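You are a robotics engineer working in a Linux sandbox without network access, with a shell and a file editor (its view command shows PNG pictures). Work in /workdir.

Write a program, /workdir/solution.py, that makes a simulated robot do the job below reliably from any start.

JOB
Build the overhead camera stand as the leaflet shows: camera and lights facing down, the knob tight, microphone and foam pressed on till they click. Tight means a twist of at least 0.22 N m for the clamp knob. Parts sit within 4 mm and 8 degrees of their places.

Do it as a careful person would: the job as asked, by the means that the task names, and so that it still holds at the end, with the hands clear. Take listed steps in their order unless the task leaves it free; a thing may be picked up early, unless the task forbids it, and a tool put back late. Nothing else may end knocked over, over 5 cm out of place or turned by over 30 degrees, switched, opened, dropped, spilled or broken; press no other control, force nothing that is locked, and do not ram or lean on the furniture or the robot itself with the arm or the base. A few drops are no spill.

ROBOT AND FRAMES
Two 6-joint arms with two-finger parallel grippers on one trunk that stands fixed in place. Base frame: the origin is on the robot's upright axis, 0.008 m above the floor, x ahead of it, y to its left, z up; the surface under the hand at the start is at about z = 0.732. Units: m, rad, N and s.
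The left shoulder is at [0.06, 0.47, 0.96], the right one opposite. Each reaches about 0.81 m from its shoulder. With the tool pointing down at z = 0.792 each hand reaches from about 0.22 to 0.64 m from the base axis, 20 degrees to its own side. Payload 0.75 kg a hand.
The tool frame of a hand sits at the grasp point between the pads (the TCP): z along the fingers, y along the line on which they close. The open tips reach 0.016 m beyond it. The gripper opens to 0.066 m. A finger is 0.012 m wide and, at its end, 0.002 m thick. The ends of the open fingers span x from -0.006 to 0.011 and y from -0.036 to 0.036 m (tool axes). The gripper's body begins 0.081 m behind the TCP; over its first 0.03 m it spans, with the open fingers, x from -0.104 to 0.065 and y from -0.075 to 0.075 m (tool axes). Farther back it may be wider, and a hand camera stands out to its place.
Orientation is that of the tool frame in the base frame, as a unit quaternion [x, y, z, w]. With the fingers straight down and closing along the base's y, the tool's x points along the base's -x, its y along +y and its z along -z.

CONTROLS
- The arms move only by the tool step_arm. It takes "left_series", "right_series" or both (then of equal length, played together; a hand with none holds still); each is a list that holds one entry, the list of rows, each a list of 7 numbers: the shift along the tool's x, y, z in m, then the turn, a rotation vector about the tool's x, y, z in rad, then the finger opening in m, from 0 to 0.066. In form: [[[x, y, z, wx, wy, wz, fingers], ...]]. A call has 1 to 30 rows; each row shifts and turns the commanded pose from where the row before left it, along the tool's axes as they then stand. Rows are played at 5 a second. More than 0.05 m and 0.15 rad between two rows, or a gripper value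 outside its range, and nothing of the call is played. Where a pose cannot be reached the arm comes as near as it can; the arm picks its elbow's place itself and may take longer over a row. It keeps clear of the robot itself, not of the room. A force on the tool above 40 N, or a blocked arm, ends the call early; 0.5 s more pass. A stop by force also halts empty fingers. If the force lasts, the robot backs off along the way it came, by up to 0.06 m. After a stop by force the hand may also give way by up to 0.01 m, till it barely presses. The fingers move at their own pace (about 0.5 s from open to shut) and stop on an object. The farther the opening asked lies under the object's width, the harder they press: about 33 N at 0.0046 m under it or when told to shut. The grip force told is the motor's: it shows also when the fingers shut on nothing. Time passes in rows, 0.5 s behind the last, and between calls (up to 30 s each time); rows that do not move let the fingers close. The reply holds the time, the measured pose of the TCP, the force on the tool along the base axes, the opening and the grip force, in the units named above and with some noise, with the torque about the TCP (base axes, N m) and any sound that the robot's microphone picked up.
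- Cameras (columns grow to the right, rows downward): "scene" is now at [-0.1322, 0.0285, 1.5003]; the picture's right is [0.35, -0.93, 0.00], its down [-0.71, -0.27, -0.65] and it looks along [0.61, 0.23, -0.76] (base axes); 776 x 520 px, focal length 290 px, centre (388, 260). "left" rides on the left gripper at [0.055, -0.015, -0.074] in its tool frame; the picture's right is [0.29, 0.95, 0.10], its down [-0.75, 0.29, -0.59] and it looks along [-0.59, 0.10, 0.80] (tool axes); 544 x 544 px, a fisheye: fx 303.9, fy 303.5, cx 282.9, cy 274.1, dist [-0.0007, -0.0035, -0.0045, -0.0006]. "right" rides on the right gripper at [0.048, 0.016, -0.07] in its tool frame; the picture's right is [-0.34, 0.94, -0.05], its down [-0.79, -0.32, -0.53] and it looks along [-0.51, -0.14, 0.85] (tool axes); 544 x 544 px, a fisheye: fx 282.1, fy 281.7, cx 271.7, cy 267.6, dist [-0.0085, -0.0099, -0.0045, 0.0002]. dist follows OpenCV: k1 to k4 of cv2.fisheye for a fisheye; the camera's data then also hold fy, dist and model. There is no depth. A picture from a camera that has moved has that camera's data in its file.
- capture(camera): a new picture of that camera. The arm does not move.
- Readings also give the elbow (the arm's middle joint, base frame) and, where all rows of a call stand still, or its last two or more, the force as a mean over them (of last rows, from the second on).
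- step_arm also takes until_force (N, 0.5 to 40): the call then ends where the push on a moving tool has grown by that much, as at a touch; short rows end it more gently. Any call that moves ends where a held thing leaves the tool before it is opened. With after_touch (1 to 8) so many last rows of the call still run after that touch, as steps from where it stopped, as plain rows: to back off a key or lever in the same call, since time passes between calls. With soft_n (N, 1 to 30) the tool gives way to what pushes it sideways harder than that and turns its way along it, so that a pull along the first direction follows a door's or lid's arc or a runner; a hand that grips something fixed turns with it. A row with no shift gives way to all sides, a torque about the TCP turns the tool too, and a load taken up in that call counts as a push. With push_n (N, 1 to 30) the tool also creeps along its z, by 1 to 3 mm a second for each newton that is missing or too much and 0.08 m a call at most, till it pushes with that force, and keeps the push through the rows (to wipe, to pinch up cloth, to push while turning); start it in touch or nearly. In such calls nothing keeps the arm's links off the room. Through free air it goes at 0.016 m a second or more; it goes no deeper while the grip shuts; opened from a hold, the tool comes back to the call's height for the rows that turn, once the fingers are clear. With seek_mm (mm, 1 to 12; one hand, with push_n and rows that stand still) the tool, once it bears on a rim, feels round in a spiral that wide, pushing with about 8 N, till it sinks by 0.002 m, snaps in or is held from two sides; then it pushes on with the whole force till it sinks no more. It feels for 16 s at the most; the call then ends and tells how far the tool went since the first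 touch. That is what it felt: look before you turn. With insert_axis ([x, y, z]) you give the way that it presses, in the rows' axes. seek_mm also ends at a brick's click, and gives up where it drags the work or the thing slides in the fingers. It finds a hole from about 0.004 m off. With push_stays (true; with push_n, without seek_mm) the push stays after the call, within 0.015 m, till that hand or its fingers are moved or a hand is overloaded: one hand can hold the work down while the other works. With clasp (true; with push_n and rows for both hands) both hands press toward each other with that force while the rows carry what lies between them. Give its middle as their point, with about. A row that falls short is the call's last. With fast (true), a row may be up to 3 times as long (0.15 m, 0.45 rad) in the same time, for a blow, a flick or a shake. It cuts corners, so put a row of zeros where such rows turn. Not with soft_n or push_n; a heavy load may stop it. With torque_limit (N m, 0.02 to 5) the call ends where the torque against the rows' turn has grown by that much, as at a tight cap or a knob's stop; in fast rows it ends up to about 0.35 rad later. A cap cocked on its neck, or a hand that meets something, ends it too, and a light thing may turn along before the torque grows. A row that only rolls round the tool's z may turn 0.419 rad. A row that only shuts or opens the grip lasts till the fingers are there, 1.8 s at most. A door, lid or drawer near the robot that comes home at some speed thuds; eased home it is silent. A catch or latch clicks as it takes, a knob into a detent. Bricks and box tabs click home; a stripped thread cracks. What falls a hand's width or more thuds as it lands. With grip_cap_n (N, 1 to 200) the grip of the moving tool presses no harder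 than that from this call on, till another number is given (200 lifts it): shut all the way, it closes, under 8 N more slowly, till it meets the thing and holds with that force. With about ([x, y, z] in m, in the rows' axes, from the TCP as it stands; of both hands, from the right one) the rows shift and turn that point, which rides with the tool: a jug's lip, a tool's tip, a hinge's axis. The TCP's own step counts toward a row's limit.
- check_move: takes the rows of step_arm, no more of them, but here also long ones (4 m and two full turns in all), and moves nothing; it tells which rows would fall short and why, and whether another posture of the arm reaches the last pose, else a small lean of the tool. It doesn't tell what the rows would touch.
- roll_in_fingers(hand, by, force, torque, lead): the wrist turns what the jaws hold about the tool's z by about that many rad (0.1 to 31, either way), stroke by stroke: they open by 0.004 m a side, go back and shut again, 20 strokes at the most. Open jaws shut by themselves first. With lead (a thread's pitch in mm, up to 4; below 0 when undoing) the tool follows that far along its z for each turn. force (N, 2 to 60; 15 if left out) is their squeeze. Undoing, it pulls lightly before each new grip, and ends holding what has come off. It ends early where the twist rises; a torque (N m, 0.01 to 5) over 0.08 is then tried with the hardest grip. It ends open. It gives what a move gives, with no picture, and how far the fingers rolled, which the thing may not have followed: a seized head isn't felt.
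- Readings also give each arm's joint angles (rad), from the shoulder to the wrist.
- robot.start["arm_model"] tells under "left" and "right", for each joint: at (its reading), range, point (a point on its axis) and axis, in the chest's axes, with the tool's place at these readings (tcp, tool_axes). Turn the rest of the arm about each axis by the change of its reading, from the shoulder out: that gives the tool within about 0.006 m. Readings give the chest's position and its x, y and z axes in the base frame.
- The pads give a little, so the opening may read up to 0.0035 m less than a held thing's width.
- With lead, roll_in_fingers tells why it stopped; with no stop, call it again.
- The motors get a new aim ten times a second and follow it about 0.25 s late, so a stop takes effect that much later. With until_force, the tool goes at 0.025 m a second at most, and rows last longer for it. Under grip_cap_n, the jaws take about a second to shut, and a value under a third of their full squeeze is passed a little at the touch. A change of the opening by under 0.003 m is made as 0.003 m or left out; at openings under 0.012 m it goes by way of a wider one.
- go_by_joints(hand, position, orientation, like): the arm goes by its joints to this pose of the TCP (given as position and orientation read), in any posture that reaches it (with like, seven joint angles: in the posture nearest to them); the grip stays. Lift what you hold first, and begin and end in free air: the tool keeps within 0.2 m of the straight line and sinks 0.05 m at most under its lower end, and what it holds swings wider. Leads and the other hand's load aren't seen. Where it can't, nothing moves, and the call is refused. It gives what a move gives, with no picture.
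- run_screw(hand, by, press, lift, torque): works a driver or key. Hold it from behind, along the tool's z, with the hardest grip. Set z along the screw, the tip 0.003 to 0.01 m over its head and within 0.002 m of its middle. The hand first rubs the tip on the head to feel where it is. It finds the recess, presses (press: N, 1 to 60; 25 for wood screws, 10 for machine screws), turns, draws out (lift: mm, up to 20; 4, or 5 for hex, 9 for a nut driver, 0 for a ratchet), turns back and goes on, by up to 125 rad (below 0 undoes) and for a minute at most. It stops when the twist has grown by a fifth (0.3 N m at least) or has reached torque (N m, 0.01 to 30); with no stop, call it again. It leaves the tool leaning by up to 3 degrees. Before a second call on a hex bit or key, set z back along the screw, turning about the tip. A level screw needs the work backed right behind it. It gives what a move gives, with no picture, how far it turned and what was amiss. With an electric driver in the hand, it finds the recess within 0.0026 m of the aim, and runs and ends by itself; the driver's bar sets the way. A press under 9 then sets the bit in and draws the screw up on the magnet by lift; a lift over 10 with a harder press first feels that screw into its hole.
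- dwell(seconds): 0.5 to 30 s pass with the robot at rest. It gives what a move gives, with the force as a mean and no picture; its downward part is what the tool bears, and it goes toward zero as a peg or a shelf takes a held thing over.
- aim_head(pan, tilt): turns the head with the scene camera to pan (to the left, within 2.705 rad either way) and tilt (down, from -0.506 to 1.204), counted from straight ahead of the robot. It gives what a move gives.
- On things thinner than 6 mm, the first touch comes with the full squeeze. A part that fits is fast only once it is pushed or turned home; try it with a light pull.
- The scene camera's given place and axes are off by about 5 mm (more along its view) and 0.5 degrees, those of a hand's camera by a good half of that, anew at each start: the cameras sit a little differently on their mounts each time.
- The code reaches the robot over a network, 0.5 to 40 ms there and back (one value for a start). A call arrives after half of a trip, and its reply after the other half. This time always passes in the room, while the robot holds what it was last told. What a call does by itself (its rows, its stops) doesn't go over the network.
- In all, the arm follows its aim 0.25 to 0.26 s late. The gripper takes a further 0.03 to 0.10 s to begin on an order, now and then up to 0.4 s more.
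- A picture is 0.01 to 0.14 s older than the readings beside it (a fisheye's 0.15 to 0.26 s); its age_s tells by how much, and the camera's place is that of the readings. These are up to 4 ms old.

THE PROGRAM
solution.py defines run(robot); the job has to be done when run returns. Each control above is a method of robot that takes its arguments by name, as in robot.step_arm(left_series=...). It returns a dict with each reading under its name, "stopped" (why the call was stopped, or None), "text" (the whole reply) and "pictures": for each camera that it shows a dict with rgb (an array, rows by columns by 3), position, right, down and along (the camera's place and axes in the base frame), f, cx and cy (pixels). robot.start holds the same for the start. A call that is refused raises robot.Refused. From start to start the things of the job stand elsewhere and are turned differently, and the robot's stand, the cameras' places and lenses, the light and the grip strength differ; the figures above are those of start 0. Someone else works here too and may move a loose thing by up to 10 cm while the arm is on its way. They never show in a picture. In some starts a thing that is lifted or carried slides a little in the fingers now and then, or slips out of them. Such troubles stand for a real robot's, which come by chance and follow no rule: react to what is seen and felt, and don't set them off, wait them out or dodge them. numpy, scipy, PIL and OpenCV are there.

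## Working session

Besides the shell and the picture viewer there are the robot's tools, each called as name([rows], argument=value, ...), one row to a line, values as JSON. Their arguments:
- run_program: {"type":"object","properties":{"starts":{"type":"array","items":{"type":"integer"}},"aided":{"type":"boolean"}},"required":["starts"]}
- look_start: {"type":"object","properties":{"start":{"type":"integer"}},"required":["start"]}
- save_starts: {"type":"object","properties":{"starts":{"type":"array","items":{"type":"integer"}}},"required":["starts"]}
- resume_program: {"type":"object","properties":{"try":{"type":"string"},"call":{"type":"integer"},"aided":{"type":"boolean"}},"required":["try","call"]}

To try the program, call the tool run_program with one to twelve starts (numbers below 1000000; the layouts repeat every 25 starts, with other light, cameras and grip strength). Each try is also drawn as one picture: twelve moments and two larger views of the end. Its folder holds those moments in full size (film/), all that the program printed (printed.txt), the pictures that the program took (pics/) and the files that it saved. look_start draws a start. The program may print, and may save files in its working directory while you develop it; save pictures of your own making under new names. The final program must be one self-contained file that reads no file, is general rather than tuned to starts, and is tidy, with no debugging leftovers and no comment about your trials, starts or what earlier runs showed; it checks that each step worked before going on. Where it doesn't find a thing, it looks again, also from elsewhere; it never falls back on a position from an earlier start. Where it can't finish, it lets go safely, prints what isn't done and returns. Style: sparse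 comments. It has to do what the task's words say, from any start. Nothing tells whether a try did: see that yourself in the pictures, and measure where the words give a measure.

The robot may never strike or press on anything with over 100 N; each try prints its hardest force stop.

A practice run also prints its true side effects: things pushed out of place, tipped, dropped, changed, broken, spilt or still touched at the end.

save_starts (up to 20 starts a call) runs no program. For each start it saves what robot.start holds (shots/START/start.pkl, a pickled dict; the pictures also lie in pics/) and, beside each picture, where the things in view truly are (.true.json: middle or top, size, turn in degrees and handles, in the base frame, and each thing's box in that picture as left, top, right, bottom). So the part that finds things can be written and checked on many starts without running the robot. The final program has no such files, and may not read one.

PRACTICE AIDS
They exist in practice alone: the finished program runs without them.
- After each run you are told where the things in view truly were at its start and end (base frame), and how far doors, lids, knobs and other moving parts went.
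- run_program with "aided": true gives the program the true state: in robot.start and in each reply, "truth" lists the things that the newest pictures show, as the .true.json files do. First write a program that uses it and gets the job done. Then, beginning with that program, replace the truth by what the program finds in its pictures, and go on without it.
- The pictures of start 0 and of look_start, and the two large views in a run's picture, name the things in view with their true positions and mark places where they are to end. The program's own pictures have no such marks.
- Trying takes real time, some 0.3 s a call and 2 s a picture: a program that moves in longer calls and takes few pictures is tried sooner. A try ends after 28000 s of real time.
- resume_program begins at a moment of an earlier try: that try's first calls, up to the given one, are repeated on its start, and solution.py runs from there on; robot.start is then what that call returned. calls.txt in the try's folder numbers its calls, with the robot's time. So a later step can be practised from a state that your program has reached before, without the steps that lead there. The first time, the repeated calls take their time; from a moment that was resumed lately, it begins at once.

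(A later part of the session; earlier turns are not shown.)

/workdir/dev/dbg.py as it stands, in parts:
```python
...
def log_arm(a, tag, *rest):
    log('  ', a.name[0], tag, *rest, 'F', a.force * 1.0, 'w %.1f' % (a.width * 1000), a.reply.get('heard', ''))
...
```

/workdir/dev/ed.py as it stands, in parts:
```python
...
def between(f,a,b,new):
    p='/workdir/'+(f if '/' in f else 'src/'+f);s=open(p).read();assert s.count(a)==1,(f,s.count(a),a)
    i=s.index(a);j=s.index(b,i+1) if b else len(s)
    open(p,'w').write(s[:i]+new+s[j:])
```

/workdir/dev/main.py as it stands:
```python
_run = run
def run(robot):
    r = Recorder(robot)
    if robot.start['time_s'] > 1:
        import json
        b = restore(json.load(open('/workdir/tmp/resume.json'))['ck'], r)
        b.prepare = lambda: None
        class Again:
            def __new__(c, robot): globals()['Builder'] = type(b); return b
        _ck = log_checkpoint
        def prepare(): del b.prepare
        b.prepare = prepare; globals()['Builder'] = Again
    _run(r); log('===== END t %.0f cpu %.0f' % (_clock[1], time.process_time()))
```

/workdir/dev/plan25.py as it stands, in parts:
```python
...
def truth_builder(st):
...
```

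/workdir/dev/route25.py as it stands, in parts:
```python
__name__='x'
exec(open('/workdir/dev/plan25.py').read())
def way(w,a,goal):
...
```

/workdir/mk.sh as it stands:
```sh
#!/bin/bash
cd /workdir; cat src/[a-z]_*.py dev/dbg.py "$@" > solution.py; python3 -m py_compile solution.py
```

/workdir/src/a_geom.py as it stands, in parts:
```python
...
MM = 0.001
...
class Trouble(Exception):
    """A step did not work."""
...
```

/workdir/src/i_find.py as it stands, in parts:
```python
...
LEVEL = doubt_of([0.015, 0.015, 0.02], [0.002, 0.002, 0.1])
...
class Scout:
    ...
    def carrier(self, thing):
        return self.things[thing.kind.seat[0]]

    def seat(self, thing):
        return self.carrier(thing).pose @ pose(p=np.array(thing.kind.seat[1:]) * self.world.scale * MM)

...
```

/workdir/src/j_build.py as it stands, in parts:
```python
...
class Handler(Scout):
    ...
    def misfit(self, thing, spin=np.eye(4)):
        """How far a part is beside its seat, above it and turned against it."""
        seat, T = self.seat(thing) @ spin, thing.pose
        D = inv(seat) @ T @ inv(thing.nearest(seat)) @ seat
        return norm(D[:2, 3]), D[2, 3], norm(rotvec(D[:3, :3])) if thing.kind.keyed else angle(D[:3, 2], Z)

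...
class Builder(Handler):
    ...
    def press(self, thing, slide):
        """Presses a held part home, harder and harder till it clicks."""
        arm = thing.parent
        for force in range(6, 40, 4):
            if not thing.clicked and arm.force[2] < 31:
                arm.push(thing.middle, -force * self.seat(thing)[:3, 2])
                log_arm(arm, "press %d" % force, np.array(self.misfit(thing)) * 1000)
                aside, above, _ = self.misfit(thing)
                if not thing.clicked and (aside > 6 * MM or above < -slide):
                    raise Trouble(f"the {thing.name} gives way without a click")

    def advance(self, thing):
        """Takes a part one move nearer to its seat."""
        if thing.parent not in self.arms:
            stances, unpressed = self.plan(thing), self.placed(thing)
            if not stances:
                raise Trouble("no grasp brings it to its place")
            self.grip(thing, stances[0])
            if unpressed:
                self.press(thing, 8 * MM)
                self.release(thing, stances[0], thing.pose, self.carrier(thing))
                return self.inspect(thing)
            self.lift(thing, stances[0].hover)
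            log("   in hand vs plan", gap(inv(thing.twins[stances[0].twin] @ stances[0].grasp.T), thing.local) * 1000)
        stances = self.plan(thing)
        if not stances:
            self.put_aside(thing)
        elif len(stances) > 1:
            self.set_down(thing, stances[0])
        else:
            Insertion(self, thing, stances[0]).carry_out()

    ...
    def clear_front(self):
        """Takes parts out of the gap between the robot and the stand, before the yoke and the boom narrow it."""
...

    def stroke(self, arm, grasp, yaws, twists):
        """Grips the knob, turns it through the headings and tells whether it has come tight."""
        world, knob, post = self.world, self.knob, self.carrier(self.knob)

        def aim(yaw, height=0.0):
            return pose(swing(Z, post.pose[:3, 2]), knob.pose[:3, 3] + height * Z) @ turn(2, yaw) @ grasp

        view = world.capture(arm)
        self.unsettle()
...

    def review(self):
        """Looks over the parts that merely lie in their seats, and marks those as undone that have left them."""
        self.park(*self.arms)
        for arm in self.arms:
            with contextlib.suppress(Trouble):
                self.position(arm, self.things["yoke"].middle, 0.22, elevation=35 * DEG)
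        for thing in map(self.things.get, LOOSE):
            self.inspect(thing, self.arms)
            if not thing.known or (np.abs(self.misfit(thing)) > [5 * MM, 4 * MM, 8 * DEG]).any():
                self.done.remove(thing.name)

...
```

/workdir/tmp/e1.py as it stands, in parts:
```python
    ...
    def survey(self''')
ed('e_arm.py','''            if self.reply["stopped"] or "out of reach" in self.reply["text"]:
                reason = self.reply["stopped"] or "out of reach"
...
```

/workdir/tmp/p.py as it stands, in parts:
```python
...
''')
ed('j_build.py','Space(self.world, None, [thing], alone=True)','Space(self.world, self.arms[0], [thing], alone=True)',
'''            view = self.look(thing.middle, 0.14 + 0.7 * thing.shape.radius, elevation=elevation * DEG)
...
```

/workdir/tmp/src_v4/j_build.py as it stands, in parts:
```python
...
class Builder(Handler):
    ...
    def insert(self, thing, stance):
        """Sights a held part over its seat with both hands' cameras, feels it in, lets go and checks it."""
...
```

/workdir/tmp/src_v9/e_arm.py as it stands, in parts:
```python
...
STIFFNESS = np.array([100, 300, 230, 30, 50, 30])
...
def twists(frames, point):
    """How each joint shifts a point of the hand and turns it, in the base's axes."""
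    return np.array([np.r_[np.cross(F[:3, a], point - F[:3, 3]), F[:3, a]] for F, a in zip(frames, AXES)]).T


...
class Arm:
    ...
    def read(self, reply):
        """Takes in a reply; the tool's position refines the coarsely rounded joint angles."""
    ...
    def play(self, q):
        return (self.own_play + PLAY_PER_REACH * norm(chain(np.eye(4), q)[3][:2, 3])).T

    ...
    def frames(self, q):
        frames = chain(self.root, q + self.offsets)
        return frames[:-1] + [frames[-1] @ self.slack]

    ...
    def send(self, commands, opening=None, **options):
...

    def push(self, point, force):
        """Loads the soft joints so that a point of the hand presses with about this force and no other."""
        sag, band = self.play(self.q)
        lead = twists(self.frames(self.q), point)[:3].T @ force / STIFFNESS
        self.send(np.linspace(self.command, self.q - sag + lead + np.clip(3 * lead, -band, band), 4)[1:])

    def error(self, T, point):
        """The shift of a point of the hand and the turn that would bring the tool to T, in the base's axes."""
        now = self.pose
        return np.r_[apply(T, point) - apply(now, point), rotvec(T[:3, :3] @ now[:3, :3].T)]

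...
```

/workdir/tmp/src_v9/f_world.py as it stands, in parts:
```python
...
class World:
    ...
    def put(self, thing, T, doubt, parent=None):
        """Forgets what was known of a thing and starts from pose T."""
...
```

```bash
cd /workdir && python3 - <<'E'
import sys;sys.path.insert(0,'dev')
from ed import *
between('e_arm.py','    def push(self, point, force):','    def error(self, T, point):','''    def push(self, forces):
        """Presses down with each force in turn and yields the reading. Only the shoulder moves, which keeps it straight."""
        start, aim = self.q, self.q.copy()
        for force in forces:
            sag, band = self.play(self.q)
            aim += 0.5 * (start - self.q)
            aim[1] = self.q[1] + band[1]
            lead = -force * twists(self.frames(self.q), self.pinch)[2] / STIFFNESS
            self.send(np.linspace(self.command, aim - sag + lead, 4)[1:])
            yield self.force[2]

''')
between('j_build.py','''        arm = thing.parent
        for force in range(6, 40, 4):''','    def advance(self, thing):','''        for force in thing.parent.push(() if thing.clicked else range(3, 40, 3)):
            log_arm(thing.parent, "press", np.array(self.misfit(thing)) * 1000)
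            aside, above, _ = self.misfit(thing)
            if thing.clicked or force > 31:
                return
            if aside > 6 * MM or above < -slide:
                raise Trouble(f"the {thing.name} gives way without a click")

''')
s=open('src/j_build.py').read()
i=s.index('    def stroke(');j=s.index('    def review(')
s=s[:i]+s[i:j].replace('twists','torques')+s[j:]
open('src/j_build.py','w').write(s)
E
cat src/b_shape.py src/d_view.py
```

```text
# ---------------------------------------------------------------- shapes

class Shape:
    """A part as convex solids, sampled edges and coloured spots. Built in mm, kept in m."""

    def __init__(self, scale, pitch=2.0):
        self.k, self.pitch, self.fillet = scale * MM, pitch, 0
        self.edges = np.zeros((0, 14))      # point, tangent, two face normals, drawn (1) or sunk (-1), fillet
        self.spots = np.zeros((0, 7))       # point, normal, colour
        self.solids, self.corners, self.cones = [], [], []

    def _edge(self, points, tangents, n1, n2, line=False):
        rows = np.zeros((len(points), 14))
        rows[:, :3], rows[:, 3:6], rows[:, 6:9], rows[:, 9:12] = points * self.k, tangents, n1, n2
        rows[:, 12:] = line, self.fillet * self.k
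        self.edges = np.vstack([self.edges, rows])

    def segment(self, a, b, n1=Z, n2=Z, line=False):
        a, b = np.array(a, float), np.array(b, float)
        length = norm(b - a)
        n = int(np.ceil(2 * (length / self.pitch) ** 0.7))
        end = min(0.3, (1.5 + 0.6 * self.fillet) / length)
        self._edge(a + np.linspace(end, 1 - end, n)[:, None] * (b - a), unit(b - a), n1, n2, line)

    def circle(self, x, y, r, z, face=1, wall=0):
        n = int(np.ceil(4 * (np.pi * r / self.pitch) ** 0.7)) + 4
        a = np.arange(n) * 2 * np.pi / n
        out = np.c_[np.cos(a), np.sin(a), 0 * a]
        self._edge([x, y, z] + r * out, np.cross(Z, out), face * Z, wall * out if wall else face * Z)

    def outline(self, x0, x1, y0, y1, z, face=1, sunk=False):
        ring = [(x0, y0, z), (x1, y0, z), (x1, y1, z), (x0, y1, z)]
        for a, b in zip(ring, np.roll(ring, -1, 0)):
            self.segment(a, b, face * Z, face * Z, -sunk)

    def solid(self, corners):
        corners = np.array(corners, float) * self.k
        self.corners.append(corners)
        self.solids.append(np.unique(ConvexHull(corners).equations.round(7), axis=0))

    def prism(self, ring, z0, z1, foot=True):
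        ring = np.c_[ring, np.zeros(len(ring))]
        after = np.roll(ring, -1, 0)
        walls = unit(np.cross(after - ring, Z))
        for a, b, wall, before in zip(ring, after, walls, np.roll(walls, 1, 0)):
            self.segment(a + z1 * Z, b + z1 * Z, Z, wall)
            if foot:
                self.segment(a + z0 * Z, b + z0 * Z, -Z, wall)
            self.segment(a + z0 * Z, a + z1 * Z, before, wall)
        self.solid(np.vstack([ring + z0 * Z, ring + z1 * Z]))

    def box(self, x0, x1, y0, y1, z0, z1, foot=True):
        (x0, x1), (y0, y1) = sorted((x0, x1)), sorted((y0, y1))
        self.prism([(x0, y0), (x1, y0), (x1, y1), (x0, y1)], z0, z1, foot)

    def tray(self, x, y, half_x, half_y, z0, z1, wall=2.8):
        for k in (-1, 1):
            self.box(x + k * half_x, x + k * (half_x - wall), y - half_y, y + half_y, z0, z1, foot=False)
            for j in (-1, 1):
                self.box(x + k * (half_x - wall), x + k * 0.46 * half_x, y + j * half_y, y + j * (half_y - wall),
                         z0, z1, foot=False)

    def round(self, r, z0, z1, x=0, y=0, top=None, rims=(-1, 1)):
        top = top or r
        for face in rims:
            self.circle(x, y, *((top, z1) if face > 0 else (r, z0)), face, 1)
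        self.cones.append(np.array([x, y, r, top, z0, z1]) * self.k)
        self.solid([(x + s * np.cos(a), y + s * np.sin(a), z)
                    for a in np.arange(12) * np.pi / 6 for s, z in ((r, z0), (top, z1))])

    def paint(self, colour, points, normals=Z):
        rows = np.zeros((len(points), 7))
        rows[:, :3], rows[:, 3:6], rows[:, 6] = np.array(points) * self.k, normals, COLOURS.index(colour)
        self.spots = np.vstack([self.spots, rows])

    def paint_ring(self, colour, r, z, face=1, x=0, y=0, n=10):
        a = (np.arange(n) + 0.5) * 2 * np.pi / n
        out = np.c_[np.cos(a), np.sin(a), 0 * a]
        self.paint(colour, [x, y, z] + r * out, face * Z if face else out)

    def finish(self, prune=True):
        """Drops the edges that lie inside the part or on a joint between its solids."""
        e, keep = self.edges, np.ones(len(self.edges), bool)
        n1, n2 = e[:, 6:9], e[:, 9:12]
        for probe in (0.6 * n1 - 0.2 * n2, 0.6 * n2 - 0.2 * n1):
            keep &= depth_in(self.solids, e[:, :3] + probe * MM) < 0
        self.edges = e[keep | (e[:, 12] < 0) | (not prune)]
        self.points = np.vstack(self.corners)
        self.middle = (self.points.min(0) + self.points.max(0)) / 2
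        self.radius = norm(self.points - self.middle, axis=1).max()
        return self

    def seen_from(self, eye):
        """The edge samples that show from a point given in the part's frame; only creases keep their fillet."""
        rows = [self.edges]
        for x, y, r0, r1, z0, z1 in self.cones:
            d = norm(eye[:2] - [x, y])
            r = r0 + (r1 - r0) * (eye[2] - z0) / (z1 - z0)
            if d < 1.15 * abs(r) or d < 0.3 * abs(eye[2] - z0):
                continue
            u = np.linspace(0.15, 0.85, max(2, int((z1 - z0) / self.k / self.pitch)))[:, None]
            for side in (-1, 1):
                out = rot(Z * (heading(eye - [x, y, 0]) + side * np.arccos(r / d)))[:, 0]
                a, b = [x, y, z0] + r0 * out, [x, y, z1] + r1 * out
                rows.append(np.c_[a + u * (b - a), np.tile(np.r_[unit(b - a), out, out, 0, 0], (len(u), 1))])
        e = np.vstack(rows)
        ray, n1, n2 = unit(eye - e[:, :3]), e[:, 6:9], e[:, 9:12]
        f1, f2, flat = ((a * b).sum(1, keepdims=True) for a, b in ((ray, n1), (ray, n2), (n1, n2)))
        shows = (np.maximum(f1, f2)[:, 0] > 0.12) | (np.arange(len(e)) >= len(self.edges))
        shows[shows] = ~hidden(self.solids, eye, (e[:, :3] + 1.5 * MM * n1 * (e[:, 12:13] < 0))[shows], -0.25 * MM)
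        crest = unit(np.where(f1 * f2 < 0, n1 * abs(f2) + n2 * abs(f1), n1 + n2))
        e[:, :3] += e[:, 13:] * (crest - (n1 + n2) / (1 + flat))
        e[:, 13:] *= f1 * f2 > 0
        return e[shows]


def stack(solids):
    return np.vstack(solids), np.cumsum([0] + [len(s) for s in solids[:-1]])


def placed(solids, T):
    back = inv(T)
    return [s @ back for s in solids]


def depth_in(solids, points):
    """How deep each point lies in the nearest solid; negative outside."""
    planes, starts = stack(solids)
    return -np.maximum.reduceat(points @ planes[:, :3].T + planes[:, 3], starts, 1).min(1)


def hidden(solids, eye, points, margin):
    if not solids or not len(points):
        return np.zeros(len(points), bool)
    planes, starts = stack(solids)
    slope = ((points - eye) @ planes[:, :3].T).astype(np.float32) + 1e-12
    t = (margin - planes[:, :3] @ eye - planes[:, 3]).astype(np.float32) / slope
    enter = np.maximum.reduceat(np.where(slope < 0, t, 0), starts, 1)
    leave = np.minimum.reduceat(np.where(slope > 0, t, 1), starts, 1)
    return (np.maximum(enter, 0) < np.minimum(leave, 1)).any(1)


# ---------------------------------------------------------------- pictures

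def camera_pose(picture):
    axes = np.stack([picture["right"], picture["down"], picture["along"]], 1)
    return pose(Rotation.from_matrix(axes).as_matrix(), picture["position"])


class Match:
    """A shape's pose in a camera's frame, with the share of its edges and colours that were found there."""

    def __init__(self, M, score=0.0, count=0, colours=0.0, information=None):
        self.M, self.score, self.count, self.colours, self.information = M, score, count, colours, information
        self.surprise = 0.0

    @property
    def merit(self):
        """Ranks rival poses: the right one explains many edges and the colours too."""
        return self.score * self.colours ** 0.5 * self.count ** 0.2


class Head:
    name, q = "scene", None

    def __init__(self):
        self.mount, self.white = None, np.ones(3)

    def eye(self, _):
        return self.mount


class View:
    def __init__(self, picture, camera):
        self.camera, self.q, self.lens = camera, camera.q, picture.get("dist")
        self.focal = np.array([picture["f"], picture.get("fy", picture["f"])])
        self.centre = np.array([picture["cx"], picture["cy"]])
        self.image = cv2.GaussianBlur(picture["rgb"].astype(np.float32), (0, 0), 0.7)
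        self.size = np.array(self.image.shape[1::-1])
        self.fingers = [] if self.q is None else placed(finger_shape(camera.width).solids, inv(camera.mount))
        self.blockers, self.grains = self.fingers, {}
        self.glare = np.clip(0.97 * np.percentile(self.image[::2, ::2, 1], 99.8), 205, 240)

    @property
    def pose(self):
        return self.camera.eye(self.q)

    def balance(self, uv):
        """Takes the camera's colour cast from places that are mostly grey."""
        pixels = self.sample(uv[None])[0].clip(1)
        self.camera.white = np.median(pixels / pixels.mean(1, keepdims=True), 0)

    def tints(self):
        """How well each pixel shows each of the colours, from 0 to 1."""
        rgb = self.image / self.camera.white.astype(np.float32)
        red, green, blue = np.moveaxis(np.log(rgb + 7), 2, 0)
        warm, gold, hue, light = red - green, green - blue, red - blue, np.log(rgb.mean(2) + 1)
        light += 1.2 * hue - np.median(np.r_[4.8, light[(hue > 0.3) & (hue < 0.8) & (light > 4)]])
        grey = ramp(np.minimum(warm, gold), -0.25, -0.12)
        bright = [ramp(warm, 0.75, 1.05), ramp(warm, 0.36, 0.52) * ramp(warm, 1.3, 1.05) * ramp(gold, 0.1, 0.25),
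                  ramp(gold, 0.58, 0.8) * ramp(abs(warm - 0.22), 0.4, 0.27),
                  ramp(warm, -0.05, -0.22) * ramp(gold, 0, 0.2), ramp(gold, -0.12, -0.28)]
        neutral = grey * ramp(hue, 0.38, 0.24)
        return np.dstack([grey * ramp(hue, 0.8, 0.55) * ramp(light, 0.2, -0.1), neutral * ramp(light, -0.1, 0.12),
                          *bright, np.maximum(neutral, 0.45 * (1 - np.max(bright, 0)))])

    def project(self, P):
        if self.lens is None:
            return P[..., :2] / np.maximum(P[..., 2:], 1e-3) * self.focal + self.centre
        r = np.hypot(P[..., 0], P[..., 1])
        t = np.arctan2(r, P[..., 2])
        bent = t * np.polyval([*self.lens[::-1], 1], t * t)
        return P[..., :2] * (bent / np.maximum(r, 1e-9))[..., None] * self.focal + self.centre

    def inside(self, uv):
        within = (uv > 4).all(-1) & (uv < self.size - 5).all(-1)
        return within if self.lens is None else within & (norm((uv - self.centre) / self.focal, axis=-1) < 0.95)

    def sample(self, uv, image=None, mode=cv2.INTER_CUBIC):
        uv = uv.astype(np.float32)
        return cv2.remap(self.image if image is None else image, uv[..., 0], uv[..., 1], mode,
                         borderMode=cv2.BORDER_REPLICATE)

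    def shows(self, P):
        return self.inside(self.project(P)) & (P[:, 2] > 0.01) & ~hidden(self.blockers, np.zeros(3), P, 0.7 * MM)

    def edges(self, shape, M, fine=True):
        """The visible edge samples, their places in the picture and their normals there. Fine ones include the grid."""
        e = shape.seen_from(inv(M)[:3, 3])
        e = e[self.shows(apply(M, e[:, :3])) & (fine | (e[:, 12] < 1))]
        uv = self.project(apply(M, e[:, :3]))
        return e, uv, unit(self.project(apply(M, e[:, :3] + 1e-4 * e[:, 3:6])) - uv)[:, ::-1] * [1, -1]

    def crossings(self, e, uv, normal, reach):
        """The three clearest edges across each sample: their offsets in pixels and their weights."""
        offsets = np.arange(-reach - 3, reach + 4)
        along = normal[:, None, ::-1] * [-1, 1]
        profile = sum(self.sample(uv[:, None] + offsets[:, None] * normal[:, None] + k * along)
                      for k in (-1.5, 0, 1.5)) / 3
        light = np.maximum(profile.mean(2), 0)
        ridge = 1.3 * np.maximum(2 * light[:, 2:-2] - light[:, :-4] - light[:, 4:], 0)
        change = np.where(e[:, 12:13] > 0, ridge, norm(profile[:, 3:-1] - profile[:, 1:-3], axis=2))
        a, b, c = change[:, :-2], change[:, 1:-1], change[:, 2:]
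        place = offsets[3:-3] + np.clip((a - c) / np.minimum(2 * (a - 2 * b + c), -1e-6), -0.5, 0.5)
        contrast = (b / (5 + 0.06 * light[:, 3:-3])) ** 2
        weight = ((b > a) & (b >= c)) * contrast / (1 + contrast) * np.sqrt(b / (b.max(1, keepdims=True) + 1e-6))
        best = np.argsort(-weight, 1)[:, :3]
        return np.take_along_axis(place, best, 1), np.take_along_axis(weight, best, 1)

    def slopes(self, M, points, normal):
        P = apply(M, points)
        uv = self.project(P)
        g = np.stack([((self.project(P + 1e-5 * axis) - uv) * normal).sum(1) for axis in M[:3, :3].T], 1) / 1e-5
        return uv, np.c_[g, np.cross(points, g)]

    def fit(self, shape, M, expected, doubt, reaches):
        """Pulls the shape's edges onto the picture's, against a prior pose with covariance doubt."""
        prior = np.linalg.inv(doubt)
        for reach in reaches:
            e, start, normal = self.edges(shape, M, reach < 5)
            if len(e) < 6:
                return Match(M)
            offsets, weights = self.crossings(e, start, normal, reach)
            for spread in reach * np.array([0.6, 0.45, 0.3, 0.3]):
                uv, J = self.slopes(M, e[:, :3], normal)
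                misses = offsets - ((uv - start) * normal).sum(1)[:, None]
                trust = weights * np.exp(-0.5 * (misses / spread) ** 2)
                pick = np.arange(len(e)), trust.argmax(1)
                W = trust[pick] / (1.5 * spread) ** 2 / (1 + (e[:, 13] / MM) ** 2)
                H = J.T @ (J * W[:, None])
                M = M @ step(np.linalg.solve(H + prior, J.T @ (W * misses[pick]) + prior @ gap(M, expected)))
        colours = self.agreement(shape, M)[0]
        score = trust[pick].mean() * min(1, 0.4 + 0.8 * colours)
        H *= 60 / (60 + len(e))
        depth_doubt = np.r_[shape.middle - inv(M)[:3, 3], 0, 0, 0] * 0.3 * MM / shape.radius
        pull = H @ depth_doubt
        return Match(M, score, len(e), colours, H - np.outer(pull, pull) / (1 + pull @ depth_doubt))

    def spots(self, shape, M):
        """The visible colour spots: their places in the picture, their colours and their weights."""
        s, eye = shape.spots, inv(M)[:3, 3]
        facing = (unit(eye - s[:, :3]) * s[:, 3:6]).sum(1)
        seen = (facing > 0.25) & self.shows(apply(M, s[:, :3])) & ~hidden(shape.solids, eye, s[:, :3] + MM * s[:, 3:6], 0)
        return self.project(apply(M, s[seen, :3])), s[seen, 6].astype(int), facing[seen]

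    def agreement(self, shape, M, shifts=np.zeros((1, 2))):
        uv, colours, weights = self.spots(shape, M)
        u, v = np.clip(uv + shifts[:, None] + 0.5, 0, self.size - 1).astype(int).T
        glare = self.image[v, u, 1] > self.glare
        return (weights @ np.maximum(self.tints[v, u, colours[:, None]], 0.6 * glare) + 0.4) / (weights.sum() + 0.5)

    def directions(self, blur):
        """The picture's edges as doubled-angle vectors."""
        if blur not in self.grains:
            image = cv2.GaussianBlur(self.image, (0, 0), 0.6 * blur)
            scale = (24 + 0.32 * image.mean(2, keepdims=True)) / blur ** 0.5
            gx, gy = cv2.Sobel(image, -1, 1, 0) / scale, cv2.Sobel(image, -1, 0, 1) / scale
            xx, yy, xy = (gx * gx).sum(2), (gy * gy).sum(2), (gx * gy).sum(2)
            grain = np.dstack([xx - yy, 2 * xy]) / (1 + xx + yy)[..., None]
            self.grains[blur] = cv2.GaussianBlur(grain, (0, 0), 1.2 * blur)
        return self.grains[blur]

    def sweep(self, shape, poses):
        """How well the edges of a wooden shape agree with the picture's in each of the poses."""
        M, scores = inv(self.pose) @ poses, []
        e = shape.seen_from(inv(M[len(M) // 2])[:3, 3])
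        e = e[norm(apply(M[len(M) // 2], e[:, :3]), axis=1) < 0.45]
        covered = cv2.dilate(cv2.erode(self.tints[..., :-1].max(2), np.ones((5, 5))), np.ones((17, 17)))
        grain = self.directions(2) * (1 - covered.astype(np.float32))[..., None]
        for some in np.array_split(M, 12):
            uv, ahead = (self.project(apply(some, e[:, :3] + k * e[:, 3:6])) for k in (0, MM))
            u, v = np.moveaxis(unit(ahead - uv), 2, 0)
            found = self.sample(uv, grain, cv2.INTER_NEAREST) * self.inside(uv)[..., None] if len(e) else uv
            scores.extend((found[..., 0] * (v * v - u * u) - 2 * found[..., 1] * u * v).sum(1))
        return np.array(scores)

    def slide(self, shape, M, reach, blur=1):
        """Shifts the shape across the picture to where its edges and colours agree best."""
        e, uv, n = (a[::max(1, len(a) // 150)] for a in self.edges(shape, M, False))
        if len(e) < 6:
            return Match(M)
        marks = 2 * blur * np.arange(-(reach // (2 * blur)), reach // (2 * blur) + 1)
        shifts = np.stack(np.meshgrid(marks, marks), -1).reshape(-1, 2)
        found = self.sample(uv + shifts[:, None], self.directions(blur), cv2.INTER_NEAREST)
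        scores = found.reshape(len(shifts), -1) @ np.c_[n[:, 0] ** 2 - n[:, 1] ** 2, 2 * n[:, 0] * n[:, 1]].ravel()
        scores = scores / (len(e) + 8) * (0.3 + 0.7 * self.agreement(shape, M, shifts))
        middle = apply(M, e[:, :3].mean(0))
        J = (self.project(middle + 1e-5 * np.eye(3)) - self.project(middle)).T / 1e-5
        return Match(moved(M, np.linalg.pinv(J) @ shifts[scores.argmax()]), scores.max(), len(e))
```

```bash
cd /workdir && rm -rf tmp/src_v10 && cp -r src tmp/src_v10 && cat > dev/an72.py <<'E'
__name__='x'
exec(open('/workdir/dev/plan25.py').read())
def log_checkpoint(*a): print(a[1])
for st in (21,0):
    b=truth_builder(st);w=b.world
    t=b.things['post'];w.put(t,b.seat(t),LEVEL,b.carrier(t))
    b.examine=lambda t:True
    def grip(t,s):
        a=s.arm;a.q=s.q;a.width=s.grasp.width;a.grasp=s.grasp;w.put(t,t.pose,LEVEL,a);print('grip',a.name,s.cost,s.T[:3,3])
    def down(t,s): print('down',s.cost,s.T[:3,3]);w.put(t,s.T,LEVEL)
    b.grip=grip;b.lift=lambda *a:0;b.set_down=down
    t0=time.time();b.clear_front();print(time.time()-t0)
E
python3 dev/an72.py && ./mk.sh dev/main.py && df -h /workdir | tail -1
```

```text
clear weight
grip left 0.46532604 [0.28 0.13 0.74]
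down 0.28448194 [0.51 0.19 0.75]
2.539224147796631
clear knob
grip left 0.14877167 [0.28 0.23 0.73]
down 0.2334995 [0.53 0.1  0.74]
1.3669404983520508
/dev/vda        252G   17G   65G  21% /
```

run_program(starts=[171,168,150,155,161,158,152,165,166,167,156,170])

```text
start 171: the program ran to its end; ended at 2259 s after 1394 calls; force stops 0; side effects: none; picture: runs/043_start171/film.png
truly, at the start (base frame, m): stand base middle [0.384, 0.086, 0.779], turned -89.0 degrees; post middle [0.532, 0.063, 0.756], turned -43.0 degrees; lamp yoke middle [0.566, 0.39, 0.757], turned -146.0 degrees; spacer block middle [0.574, 0.182, 0.753], turned -55.0 degrees; boom middle [0.446, -0.091, 0.768], turned -86.0 degrees; washer middle [0.4, 0.295, 0.754], turned -90.0 degrees; counterweight middle [0.275, 0.127, 0.751], turned -114.0 degrees; camera middle [0.593, -0.099, 0.76], turned 151.0 degrees; puck light middle [0.365, 0.462, 0.756], turned -21.0 degrees; puck light middle [0.309, 0.238, 0.759], turned -145.0 degrees; spare battery middle [0.313, -0.174, 0.755], turned 19.0 degrees; clamp knob middle [0.301, 0.457, 0.748], turned -146.0 degrees; microphone middle [0.557, -0.281, 0.755], turned -178.0 degrees; foam windshield middle [0.625, 0.041, 0.75], turned -98.0 degrees; camera stand board middle [0.451, 0.07, 0.746], turned -86.0 degrees
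truly, at the end (base frame, m): stand base middle [0.384, 0.086, 0.779], turned -89.0 degrees; post middle [0.443, 0.087, 0.865], turned -89.0 degrees; lamp yoke middle [0.403, 0.086, 0.912], turned -89.0 degrees; spacer block middle [0.443, 0.086, 0.929], turned -89.0 degrees; boom middle [0.417, 0.086, 0.951], turned -89.0 degrees; washer middle [0.443, 0.086, 0.958], turned 129.0 degrees; counterweight middle [0.496, 0.087, 0.953], turned -8.0 degrees; camera middle [0.347, 0.086, 0.951], turned -89.0 degrees; puck light middle [0.369, 0.162, 0.912], turned 34.0 degrees; puck light middle [0.373, 0.009, 0.912], turned -114.0 degrees; spare battery middle [0.446, 0.028, 0.768], turned -89.0 degrees; clamp knob middle [0.442, 0.087, 0.969], turned 24.0 degrees; microphone middle [0.396, 0.086, 0.962], turned -81.0 degrees; foam windshield middle [0.396, 0.086, 0.981], turned -118.0 degrees
The stand is built.

start 168: the program ran to its end; ended at 2704 s after 1601 calls; force stops 0; side effects: stand camera is still touched; picture: runs/043_start168/film.png
truly, at the start (base frame, m): stand base middle [0.442, 0.152, 0.775], turned -86.0 degrees; post middle [0.578, 0.149, 0.752], turned -79.0 degrees; lamp yoke middle [0.564, 0.509, 0.753], turned -71.0 degrees; spacer block middle [0.31, -0.052, 0.741], turned -92.0 degrees; boom middle [0.472, -0.015, 0.765], turned 86.0 degrees; washer middle [0.432, 0.38, 0.751], turned -82.0 degrees; counterweight middle [0.415, 0.3, 0.751], turned -67.0 degrees; camera middle [0.489, -0.105, 0.756], turned -131.0 degrees; puck light middle [0.417, 0.502, 0.756], turned -162.0 degrees; puck light middle [0.316, 0.373, 0.756], turned 8.0 degrees; spare battery middle [0.628, -0.078, 0.751], turned 34.0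 degrees; clamp knob middle [0.336, 0.519, 0.752], turned -113.0 degrees; microphone middle [0.656, -0.266, 0.743], turned -167.0 degrees; foam windshield middle [0.377, -0.132, 0.754], turned -143.0 degrees; camera stand board middle [0.483, 0.161, 0.743], turned -85.0 degrees
truly, at the end (base frame, m): stand base middle [0.441, 0.152, 0.775], turned -86.0 degrees; post middle [0.5, 0.156, 0.861], turned -86.0 degrees; lamp yoke middle [0.461, 0.151, 0.909], turned -83.0 degrees; spacer block middle [0.5, 0.157, 0.926], turned 7.0 degrees; boom middle [0.474, 0.154, 0.948], turned -85.0 degrees; washer middle [0.5, 0.157, 0.956], turned -71.0 degrees; counterweight middle [0.683, 0.144, 0.743], turned 123.0 degrees; camera middle [0.109, -0.038, 0.159], turned -102.0 degrees; puck light middle [0.419, 0.223, 0.909], turned -46.0 degrees; spare battery middle [0.506, 0.097, 0.763], turned 95.0 degrees; clamp knob middle [0.5, 0.156, 0.967], turned -120.0 degrees; microphone middle [0.656, -0.266, 0.743], turned -167.0 degrees; foam windshield middle [0.377, -0.132, 0.754], turned -143.0 degrees
Stopped: the weight isn't mounted: no grasp brings it to its place.
Not done: weight, camera, first light, microphone, foam.

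start 150: the program ran to its end; ended at 1900 s after 1248 calls; force stops 0; side effects: none; picture: runs/043_start150/film.png
truly, at the start (base frame, m): stand base middle [0.346, 0.091, 0.772], turned -92.0 degrees; post middle [0.531, 0.058, 0.75], turned -45.0 degrees; lamp yoke middle [0.506, 0.28, 0.756], turned -124.0 degrees; spacer block middle [0.634, 0.101, 0.739], turned -54.0 degrees; boom middle [0.399, -0.083, 0.762], turned -93.0 degrees; washer middle [0.42, 0.317, 0.748], turned -105.0 degrees; counterweight middle [0.424, 0.431, 0.749], turned -122.0 degrees; camera middle [0.561, -0.136, 0.754], turned -13.0 degrees; puck light middle [0.334, 0.382, 0.753], turned -172.0 degrees; puck light middle [0.319, 0.441, 0.753], turned 180.0 degrees; spare battery middle [0.446, -0.198, 0.749], turned -25.0 degrees; clamp knob middle [0.28, 0.228, 0.742], turned 5.0 degrees; microphone middle [0.306, -0.243, 0.749], turned 2.0 degrees; foam windshield middle [0.567, -0.221, 0.752], turned 4.0 degrees; camera stand board middle [0.445, 0.084, 0.74], turned -92.0 degrees; camera stand leaflet middle [0.776, 0.007, 0.866], turned -93.0 degrees
truly, at the end (base frame, m): stand base middle [0.346, 0.091, 0.772], turned -92.0 degrees; post middle [0.405, 0.088, 0.86], turned -92.0 degrees; lamp yoke middle [0.363, 0.09, 0.908], turned -92.0 degrees; spacer block middle [0.403, 0.088, 0.926], turned -92.0 degrees; boom middle [0.376, 0.089, 0.948], turned -93.0 degrees; washer middle [0.403, 0.088, 0.956], turned -23.0 degrees; counterweight middle [0.457, 0.086, 0.951], turned 18.0 degrees; camera middle [0.306, 0.093, 0.947], turned -93.0 degrees; puck light middle [0.327, 0.013, 0.907], turned 140.0 degrees; puck light middle [0.333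, 0.168, 0.908], turned -32.0 degrees; spare battery middle [0.405, 0.029, 0.762], turned 87.0 degrees; clamp knob middle [0.402, 0.088, 0.967], turned -38.0 degrees; microphone middle [0.356, 0.09, 0.959], turned -75.0 degrees; foam windshield middle [0.355, 0.09, 0.978], turned -14.0 degrees
The stand is built.

start 155: the program ran to its end; ended at 2386 s after 1565 calls; force stops 0; side effects: none; picture: runs/043_start155/film.png
truly, at the start (base frame, m): stand base middle [0.49, 0.02, 0.782], turned -95.0 degrees; post middle [0.639, 0.001, 0.76], turned 76.0 degrees; lamp yoke middle [0.638, 0.307, 0.766], turned -38.0 degrees; spacer block middle [0.376, 0.183, 0.749], turned -9.0 degrees; boom middle [0.476, -0.124, 0.769], turned 70.0 degrees; washer middle [0.527, 0.236, 0.758], turned 102.0 degrees; counterweight middle [0.504, 0.154, 0.759], turned -2.0 degrees; camera middle [0.586, -0.228, 0.764], turned 120.0 degrees; puck light middle [0.363, 0.091, 0.756], turned -23.0 degrees; puck light middle [0.391, 0.341, 0.756], turned 149.0 degrees; spare battery middle [0.345, -0.233, 0.755], turned 5.0 degrees; clamp knob middle [0.455, 0.227, 0.76], turned 50.0 degrees; microphone middle [0.528, -0.351, 0.758], turned -140.0 degrees; foam windshield middle [0.477, -0.259, 0.762], turned -39.0 degrees; camera stand board middle [0.54, 0.016, 0.751], turned -95.0 degrees
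truly, at the end (base frame, m): stand base middle [0.49, 0.021, 0.782], turned -95.0 degrees; post middle [0.546, 0.015, 0.864], turned 85.0 degrees; lamp yoke middle [0.508, 0.019, 0.91], turned -96.0 degrees; spacer block middle [0.546, 0.015, 0.927], turned 83.0 degrees; boom middle [0.521, 0.018, 0.948], turned -97.0 degrees; washer middle [0.546, 0.015, 0.955], turned 180.0 degrees; counterweight middle [0.597, 0.009, 0.949], turned 59.0 degrees; camera middle [0.453, 0.027, 0.948], turned -97.0 degrees; puck light middle [0.484, 0.097, 0.911], turned -91.0 degrees; puck light middle [0.469, -0.051, 0.91], turned -105.0 degrees; spare battery middle [0.542, -0.041, 0.772], turned -95.0 degrees; clamp knob middle [0.545, 0.015, 0.966], turned 151.0 degrees; microphone middle [0.502, 0.021, 0.958], turned -95.0 degrees; foam windshield middle [0.501, 0.021, 0.977], turned -120.0 degrees
The stand is built.

start 161: the program ran to its end; ended at 2804 s after 1903 calls; force stops 0; side effects: none; picture: runs/043_start161/film.png
truly, at the start (base frame, m): stand base middle [0.403, -0.009, 0.785], turned -97.0 degrees; post middle [0.542, -0.04, 0.762], turned -67.0 degrees; lamp yoke middle [0.56, 0.24, 0.77], turned -94.0 degrees; spacer block middle [0.444, -0.149, 0.759], turned 159.0 degrees; boom middle [0.37, -0.388, 0.768], turned -89.0 degrees; washer middle [0.439, 0.216, 0.76], turned 61.0 degrees; counterweight middle [0.374, 0.169, 0.761], turned -130.0 degrees; camera middle [0.566, -0.228, 0.766], turned -35.0 degrees; puck light middle [0.649, 0.248, 0.762], turned 64.0 degrees; puck light middle [0.446, 0.311, 0.766], turned 141.0 degrees; spare battery middle [0.59, -0.319, 0.761], turned -26.0 degrees; clamp knob middle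 [0.297, 0.14, 0.757], turned -86.0 degrees; microphone middle [0.404, -0.151, 0.761], turned 83.0 degrees; foam windshield middle [0.265, -0.135, 0.756], turned -93.0 degrees; camera stand board middle [0.46, -0.022, 0.752], turned -94.0 degrees
truly, at the end (base frame, m): stand base middle [0.403, -0.009, 0.785], turned -97.0 degrees; post middle [0.464, -0.017, 0.874], turned 173.0 degrees; lamp yoke middle [0.423, -0.011, 0.923], turned -98.0 degrees; spacer block middle [0.463, -0.017, 0.941], turned 82.0 degrees; boom middle [0.437, -0.013, 0.964], turned -99.0 degrees; washer middle [0.463, -0.018, 0.972], turned -125.0 degrees; counterweight middle [0.518, -0.026, 0.966], turned -16.0 degrees; camera middle [0.365, -0.002, 0.964], turned -98.0 degrees; puck light middle [0.401, 0.072, 0.924], turned -68.0 degrees; puck light middle [0.379, -0.085, 0.924], turned -39.0 degrees; spare battery middle [0.458, -0.078, 0.774], turned 83.0 degrees; clamp knob middle [0.463, -0.017, 0.983], turned -104.0 degrees; microphone middle [0.416, -0.01, 0.975], turned -110.0 degrees; foam windshield middle [0.416, -0.01, 0.995], turned -42.0 degrees
The stand is built.

start 158: the program ran to its end; ended at 2236 s after 1370 calls; force stops 0; side effects: none; picture: runs/043_start158/film.png
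truly, at the start (base frame, m): stand base middle [0.426, 0.14, 0.772], turned -88.0 degrees; post middle [0.591, 0.125, 0.748], turned -52.0 degrees; lamp yoke middle [0.561, 0.33, 0.755], turned 168.0 degrees; spacer block middle [0.303, 0.08, 0.737], turned -154.0 degrees; boom middle [0.466, -0.058, 0.761], turned -88.0 degrees; washer middle [0.439, 0.354, 0.747], turned -94.0 degrees; counterweight middle [0.305, 0.32, 0.744], turned -71.0 degrees; camera middle [0.501, -0.21, 0.753], turned 180.0 degrees; puck light middle [0.345, 0.386, 0.752], turned 130.0 degrees; puck light middle [0.282, 0.463, 0.75], turned -92.0 degrees; spare battery middle [0.555, -0.256, 0.747], turned 57.0 degrees; clamp knob middle [0.423, 0.484, 0.748], turned -72.0 degrees; microphone middle [0.402, -0.106, 0.747], turned 13.0 degrees; foam windshield middle [0.34, -0.212, 0.751], turned -44.0 degrees; camera stand board middle [0.483, 0.121, 0.739], turned -88.0 degrees; camera stand leaflet middle [0.783, 0.026, 0.856], turned -90.0 degrees
truly, at the end (base frame, m): stand base middle [0.426, 0.14, 0.772], turned -88.0 degrees; post middle [0.487, 0.142, 0.861], turned -88.0 degrees; lamp yoke middle [0.445, 0.141, 0.909], turned -88.0 degrees; spacer block middle [0.486, 0.143, 0.927], turned -88.0 degrees; boom middle [0.46, 0.141, 0.95], turned -88.0 degrees; washer middle [0.486, 0.142, 0.958], turned 114.0 degrees; counterweight middle [0.541, 0.145, 0.952], turned 100.0 degrees; camera middle [0.387, 0.139, 0.95], turned -88.0 degrees; puck light middle [0.415, 0.061, 0.91], turned -107.0 degrees; puck light middle [0.409, 0.219, 0.91], turned -40.0 degrees; spare battery middle [0.491, 0.082, 0.762], turned 92.0 degrees; clamp knob middle [0.486, 0.142, 0.969],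 turned -43.0 degrees; microphone middle [0.439, 0.141, 0.961], turned -93.0 degrees; foam windshield middle [0.439, 0.141, 0.981], turned -56.0 degrees
The stand is built.

start 152: the program ran to its end; ended at 2204 s after 1470 calls; force stops 0; side effects: none; picture: runs/043_start152/film.png
truly, at the start (base frame, m): stand base middle [0.43, 0.05, 0.79], turned -96.0 degrees; post middle [0.574, 0.066, 0.767], turned 59.0 degrees; lamp yoke middle [0.552, 0.285, 0.772], turned 120.0 degrees; spacer block middle [0.375, 0.3, 0.764], turned 179.0 degrees; boom middle [0.372, -0.092, 0.78], turned -80.0 degrees; washer middle [0.416, 0.297, 0.765], turned 124.0 degrees; counterweight middle [0.367, 0.229, 0.766], turned 82.0 degrees; camera middle [0.6, -0.163, 0.771], turned -173.0 degrees; puck light middle [0.347, 0.379, 0.771], turned 118.0 degrees; puck light middle [0.287, 0.064, 0.763], turned -178.0 degrees; spare battery middle [0.341, -0.223, 0.766], turned 83.0 degrees; clamp knob middle [0.309, 0.427, 0.767], turned 147.0 degrees; microphone middle [0.425, -0.292, 0.766], turned -87.0 degrees; foam windshield middle [0.51, -0.129, 0.769], turned -72.0 degrees; camera stand board middle [0.469, 0.076, 0.758], turned -86.0 degrees
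truly, at the end (base frame, m): stand base middle [0.43, 0.051, 0.79], turned -96.0 degrees; post middle [0.489, 0.045, 0.876], turned -7.0 degrees; lamp yoke middle [0.449, 0.05, 0.923], turned -97.0 degrees; spacer block middle [0.488, 0.045, 0.941], turned -7.0 degrees; boom middle [0.463, 0.048, 0.963], turned -98.0 degrees; washer middle [0.488, 0.045, 0.97], turned -43.0 degrees; counterweight middle [0.541, 0.038, 0.965], turned -176.0 degrees; camera middle [0.393, 0.058, 0.963], turned -97.0 degrees; puck light middle [0.408, -0.023, 0.924], turned -55.0 degrees; puck light middle [0.425, 0.131, 0.924], turned -166.0 degrees; spare battery middle [0.483, -0.014, 0.778], turned 84.0 degrees; clamp knob middle [0.488, 0.045, 0.981], turned -82.0 degrees; microphone middle [0.442, 0.051, 0.974], turned -93.0 degrees; foam windshield middle [0.442, 0.051, 0.993], turned -109.0 degrees
The stand is built.

start 165: the program ran to its end; ended at 2032 s after 1375 calls; force stops 0; side effects: none; picture: runs/043_start165/film.png
truly, at the start (base frame, m): stand base middle [0.394, 0.08, 0.792], turned -97.0 degrees; post middle [0.523, 0.101, 0.768], turned -77.0 degrees; lamp yoke middle [0.47, 0.379, 0.776], turned -58.0 degrees; spacer block middle [0.58, 0.137, 0.765], turned 174.0 degrees; boom middle [0.511, -0.276, 0.774], turned -175.0 degrees; washer middle [0.395, 0.322, 0.766], turned 97.0 degrees; counterweight middle [0.335, 0.251, 0.767], turned -7.0 degrees; camera middle [0.57, -0.122, 0.772], turned 10.0 degrees; puck light middle [0.298, 0.321, 0.772], turned -134.0 degrees; puck light middle [0.301, 0.434, 0.772], turned -124.0 degrees; spare battery middle [0.303, -0.184, 0.767], turned -80.0 degrees; clamp knob middle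 [0.599, 0.412, 0.76], turned 143.0 degrees; microphone middle [0.478, -0.125, 0.767], turned 59.0 degrees; foam windshield middle [0.359, -0.221, 0.77], turned -150.0 degrees; camera stand board middle [0.434, 0.092, 0.758], turned -88.0 degrees; camera stand leaflet middle [0.719, -0.01, 0.881], turned -90.0 degrees
truly, at the end (base frame, m): stand base middle [0.394, 0.08, 0.792], turned -97.0 degrees; post middle [0.454, 0.073, 0.88], turned -7.0 degrees; lamp yoke middle [0.413, 0.078, 0.929], turned -97.0 degrees; spacer block middle [0.454, 0.073, 0.947], turned -97.0 degrees; boom middle [0.427, 0.076, 0.97], turned -97.0 degrees; washer middle [0.454, 0.073, 0.977], turned -51.0 degrees; counterweight middle [0.509, 0.066, 0.972], turned 105.0 degrees; camera middle [0.356, 0.086, 0.97], turned -97.0 degrees; puck light middle [0.37, 0.003, 0.93], turned -80.0 degrees; puck light middle [0.39, 0.16, 0.93], turned -27.0 degrees; spare battery middle [0.449, 0.012, 0.78], turned 83.0 degrees; clamp knob middle [0.453, 0.073, 0.989], turned -75.0 degrees; microphone middle [0.406, 0.079, 0.981], turned -94.0 degrees; foam windshield middle [0.406, 0.079, 1.001], turned 8.0 degrees
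The stand is built.

start 166: the program ran to its end; ended at 1782 s after 1196 calls; force stops 0; side effects: none; picture: runs/043_start166/film.png
truly, at the start (base frame, m): stand base middle [0.404, 0.071, 0.783], turned -79.0 degrees; post middle [0.548, 0.054, 0.76], turned -49.0 degrees; lamp yoke middle [0.537, 0.342, 0.766], turned -121.0 degrees; spacer block middle [0.587, 0.128, 0.757], turned 159.0 degrees; boom middle [0.448, -0.304, 0.766], turned 17.0 degrees; washer middle [0.409, 0.289, 0.759], turned -85.0 degrees; counterweight middle [0.393, 0.412, 0.759], turned -149.0 degrees; camera middle [0.564, -0.329, 0.758], turned -174.0 degrees; puck light middle [0.303, 0.289, 0.764], turned 68.0 degrees; puck light middle [0.564, 0.204, 0.764], turned -134.0 degrees; spare battery middle [0.309, -0.168, 0.759], turned 10.0 degrees; clamp knob middle [0.385, 0.2, 0.76], turned 169.0 degrees; microphone middle [0.319, -0.231, 0.759], turned 99.0 degrees; foam windshield middle [0.322, -0.062, 0.762], turned -6.0 degrees; camera stand board middle [0.453, 0.062, 0.751], turned -88.0 degrees; camera stand leaflet middle [0.763, 0.131, 0.869], turned -80.0 degrees
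truly, at the end (base frame, m): stand base middle [0.404, 0.071, 0.783], turned -79.0 degrees; post middle [0.462, 0.082, 0.869], turned 11.0 degrees; lamp yoke middle [0.423, 0.074, 0.916], turned -79.0 degrees; spacer block middle [0.462, 0.081, 0.934], turned 101.0 degrees; boom middle [0.436, 0.076, 0.956], turned -79.0 degrees; washer middle [0.462, 0.081, 0.963], turned -42.0 degrees; counterweight middle [0.514, 0.091, 0.957], turned -15.0 degrees; camera middle [0.368, 0.064, 0.956], turned -79.0 degrees; puck light middle [0.376, 0.144, 0.917], turned 124.0 degrees; puck light middle [0.405, -0.007, 0.917], turned -153.0 degrees; spare battery middle [0.475, 0.024, 0.773], turned -79.0 degrees; clamp knob middle [0.462, 0.081, 0.974], turned 157.0 degrees; microphone middle [0.417, 0.073, 0.967], turned -65.0 degrees; foam windshield middle [0.416, 0.072, 0.986], turned -25.0 degrees
The stand is built.

start 167: the program ran to its end; ended at 2286 s after 1469 calls; force stops 0; side effects: none; picture: runs/043_start167/film.png
truly, at the start (base frame, m): stand base middle [0.464, 0.063, 0.779], turned -95.0 degrees; post middle [0.611, 0.022, 0.756], turned 53.0 degrees; lamp yoke middle [0.62, 0.307, 0.764], turned -95.0 degrees; spacer block middle [0.388, 0.261, 0.753], turned 79.0 degrees; boom middle [0.426, -0.287, 0.762], turned 85.0 degrees; washer middle [0.505, 0.282, 0.755], turned 69.0 degrees; counterweight middle [0.45, 0.215, 0.755], turned 80.0 degrees; camera middle [0.316, -0.183, 0.755], turned -4.0 degrees; puck light middle [0.433, -0.098, 0.76], turned -39.0 degrees; puck light middle [0.323, 0.068, 0.752], turned 113.0 degrees; spare battery middle [0.497, -0.193, 0.755], turned 88.0 degrees; clamp knob middle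 [0.502, 0.37, 0.756], turned 45.0 degrees; microphone middle [0.596, -0.302, 0.755], turned 168.0 degrees; foam windshield middle [0.619, -0.128, 0.759], turned 21.0 degrees; camera stand board middle [0.516, 0.058, 0.747], turned -95.0 degrees
truly, at the end (base frame, m): stand base middle [0.464, 0.063, 0.779], turned -95.0 degrees; post middle [0.522, 0.057, 0.865], turned -95.0 degrees; lamp yoke middle [0.483, 0.061, 0.912], turned -96.0 degrees; spacer block middle [0.522, 0.057, 0.929], turned 174.0 degrees; boom middle [0.496, 0.06, 0.951], turned -96.0 degrees; washer middle [0.522, 0.057, 0.958], turned -134.0 degrees; counterweight middle [0.575, 0.052, 0.952], turned -136.0 degrees; camera middle [0.427, 0.068, 0.951], turned -95.0 degrees; puck light middle [0.459, 0.14, 0.912], turned -135.0 degrees; puck light middle [0.443, -0.012, 0.912], turned 128.0 degrees; spare battery middle [0.517, -0.001, 0.768], turned 85.0 degrees; clamp knob middle [0.522, 0.058, 0.969], turned 59.0 degrees; microphone middle [0.476, 0.062, 0.962], turned -75.0 degrees; foam windshield middle [0.476, 0.062, 0.981], turned 20.0 degrees
The stand is built.

start 156: the program ran to its end; ended at 2679 s after 1733 calls; force stops 0; side effects: none; picture: runs/043_start156/film.png
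truly, at the start (base frame, m): stand base middle [0.503, 0.039, 0.785], turned -86.0 degrees; post middle [0.647, 0.061, 0.762], turned -65.0 degrees; lamp yoke middle [0.612, 0.367, 0.768], turned 117.0 degrees; spacer block middle [0.466, 0.193, 0.76], turned 120.0 degrees; boom middle [0.483, -0.141, 0.773], turned -80.0 degrees; washer middle [0.507, 0.266, 0.761], turned -114.0 degrees; counterweight middle [0.368, 0.171, 0.754], turned -80.0 degrees; camera middle [0.507, -0.291, 0.767], turned -176.0 degrees; puck light middle [0.424, 0.409, 0.766], turned 18.0 degrees; puck light middle [0.41, 0.361, 0.766], turned -111.0 degrees; spare battery middle [0.695, -0.128, 0.761], turned 61.0 degrees; clamp knob middle [0.602, 0.161, 0.762], turned -30.0 degrees; microphone middle [0.558, -0.347, 0.754], turned -45.0 degrees; foam windshield middle [0.627, -0.17, 0.765], turned -139.0 degrees; camera stand board middle [0.544, 0.048, 0.753], turned -89.0 degrees
truly, at the end (base frame, m): stand base middle [0.503, 0.04, 0.785], turned -86.0 degrees; post middle [0.56, 0.043, 0.869], turned 4.0 degrees; lamp yoke middle [0.521, 0.041, 0.915], turned -86.0 degrees; spacer block middle [0.56, 0.043, 0.933], turned 93.0 degrees; boom middle [0.535, 0.042, 0.954], turned -87.0 degrees; washer middle [0.56, 0.043, 0.961], turned -159.0 degrees; counterweight middle [0.612, 0.046, 0.956], turned -5.0 degrees; camera middle [0.466, 0.038, 0.954], turned -87.0 degrees; puck light middle [0.485, 0.114, 0.916], turned -83.0 degrees; puck light middle [0.494, -0.036, 0.916], turned 118.0 degrees; spare battery middle [0.565, -0.015, 0.775], turned -85.0 degrees; clamp knob middle [0.56, 0.043, 0.972], turned 93.0 degrees; microphone middle [0.515, 0.041, 0.965], turned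 -12.0 degrees; foam windshield middle [0.515, 0.041, 0.984], turned -151.0 degrees
The stand is built.

start 170: the program ran to its end; ended at 2636 s after 1748 calls; force stops 0; side effects: none; picture: runs/043_start170/film.png
truly, at the start (base frame, m): stand base middle [0.487, -0.027, 0.779], turned -94.0 degrees; post middle [0.632, -0.047, 0.756], turned 59.0 degrees; lamp yoke middle [0.651, 0.213, 0.764], turned 88.0 degrees; spacer block middle [0.522, 0.333, 0.753], turned 85.0 degrees; boom middle [0.45, -0.218, 0.766], turned 103.0 degrees; washer middle [0.533, 0.196, 0.754], turned -95.0 degrees; counterweight middle [0.461, 0.343, 0.755], turned -9.0 degrees; camera middle [0.531, -0.39, 0.76], turned 136.0 degrees; puck light middle [0.474, 0.14, 0.76], turned 74.0 degrees; puck light middle [0.449, 0.187, 0.76], turned 156.0 degrees; spare battery middle [0.351, -0.366, 0.755], turned 82.0 degrees; clamp knob middle [0.553, 0.269, 0.756], turned -45.0 degrees; microphone middle [0.444, -0.32, 0.755], turned -124.0 degrees; foam windshield middle [0.648, -0.19, 0.758], turned -167.0 degrees; camera stand board middle [0.53, -0.038, 0.746], turned -98.0 degrees
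truly, at the end (base frame, m): stand base middle [0.487, -0.027, 0.779], turned -94.0 degrees; post middle [0.547, -0.03, 0.868], turned 86.0 degrees; lamp yoke middle [0.506, -0.027, 0.916], turned -94.0 degrees; spacer block middle [0.547, -0.03, 0.934], turned 85.0 degrees; boom middle [0.52, -0.028, 0.957], turned -95.0 degrees; washer middle [0.547, -0.031, 0.964], turned -58.0 degrees; counterweight middle [0.602, -0.035, 0.958], turned 149.0 degrees; camera middle [0.448, -0.022, 0.957], turned -95.0 degrees; puck light middle [0.467, -0.104, 0.917], turned 159.0 degrees; puck light middle [0.48, 0.054, 0.917], turned 98.0 degrees; spare battery middle [0.544, -0.091, 0.768], turned 86.0 degrees; clamp knob middle [0.546, -0.03, 0.976], turned -180.0 degrees; microphone middle [0.499, -0.026, 0.968], turned 21.0 degrees; foam windshield middle [0.499, -0.026, 0.988], turned -171.0 degrees
The stand is built.
```

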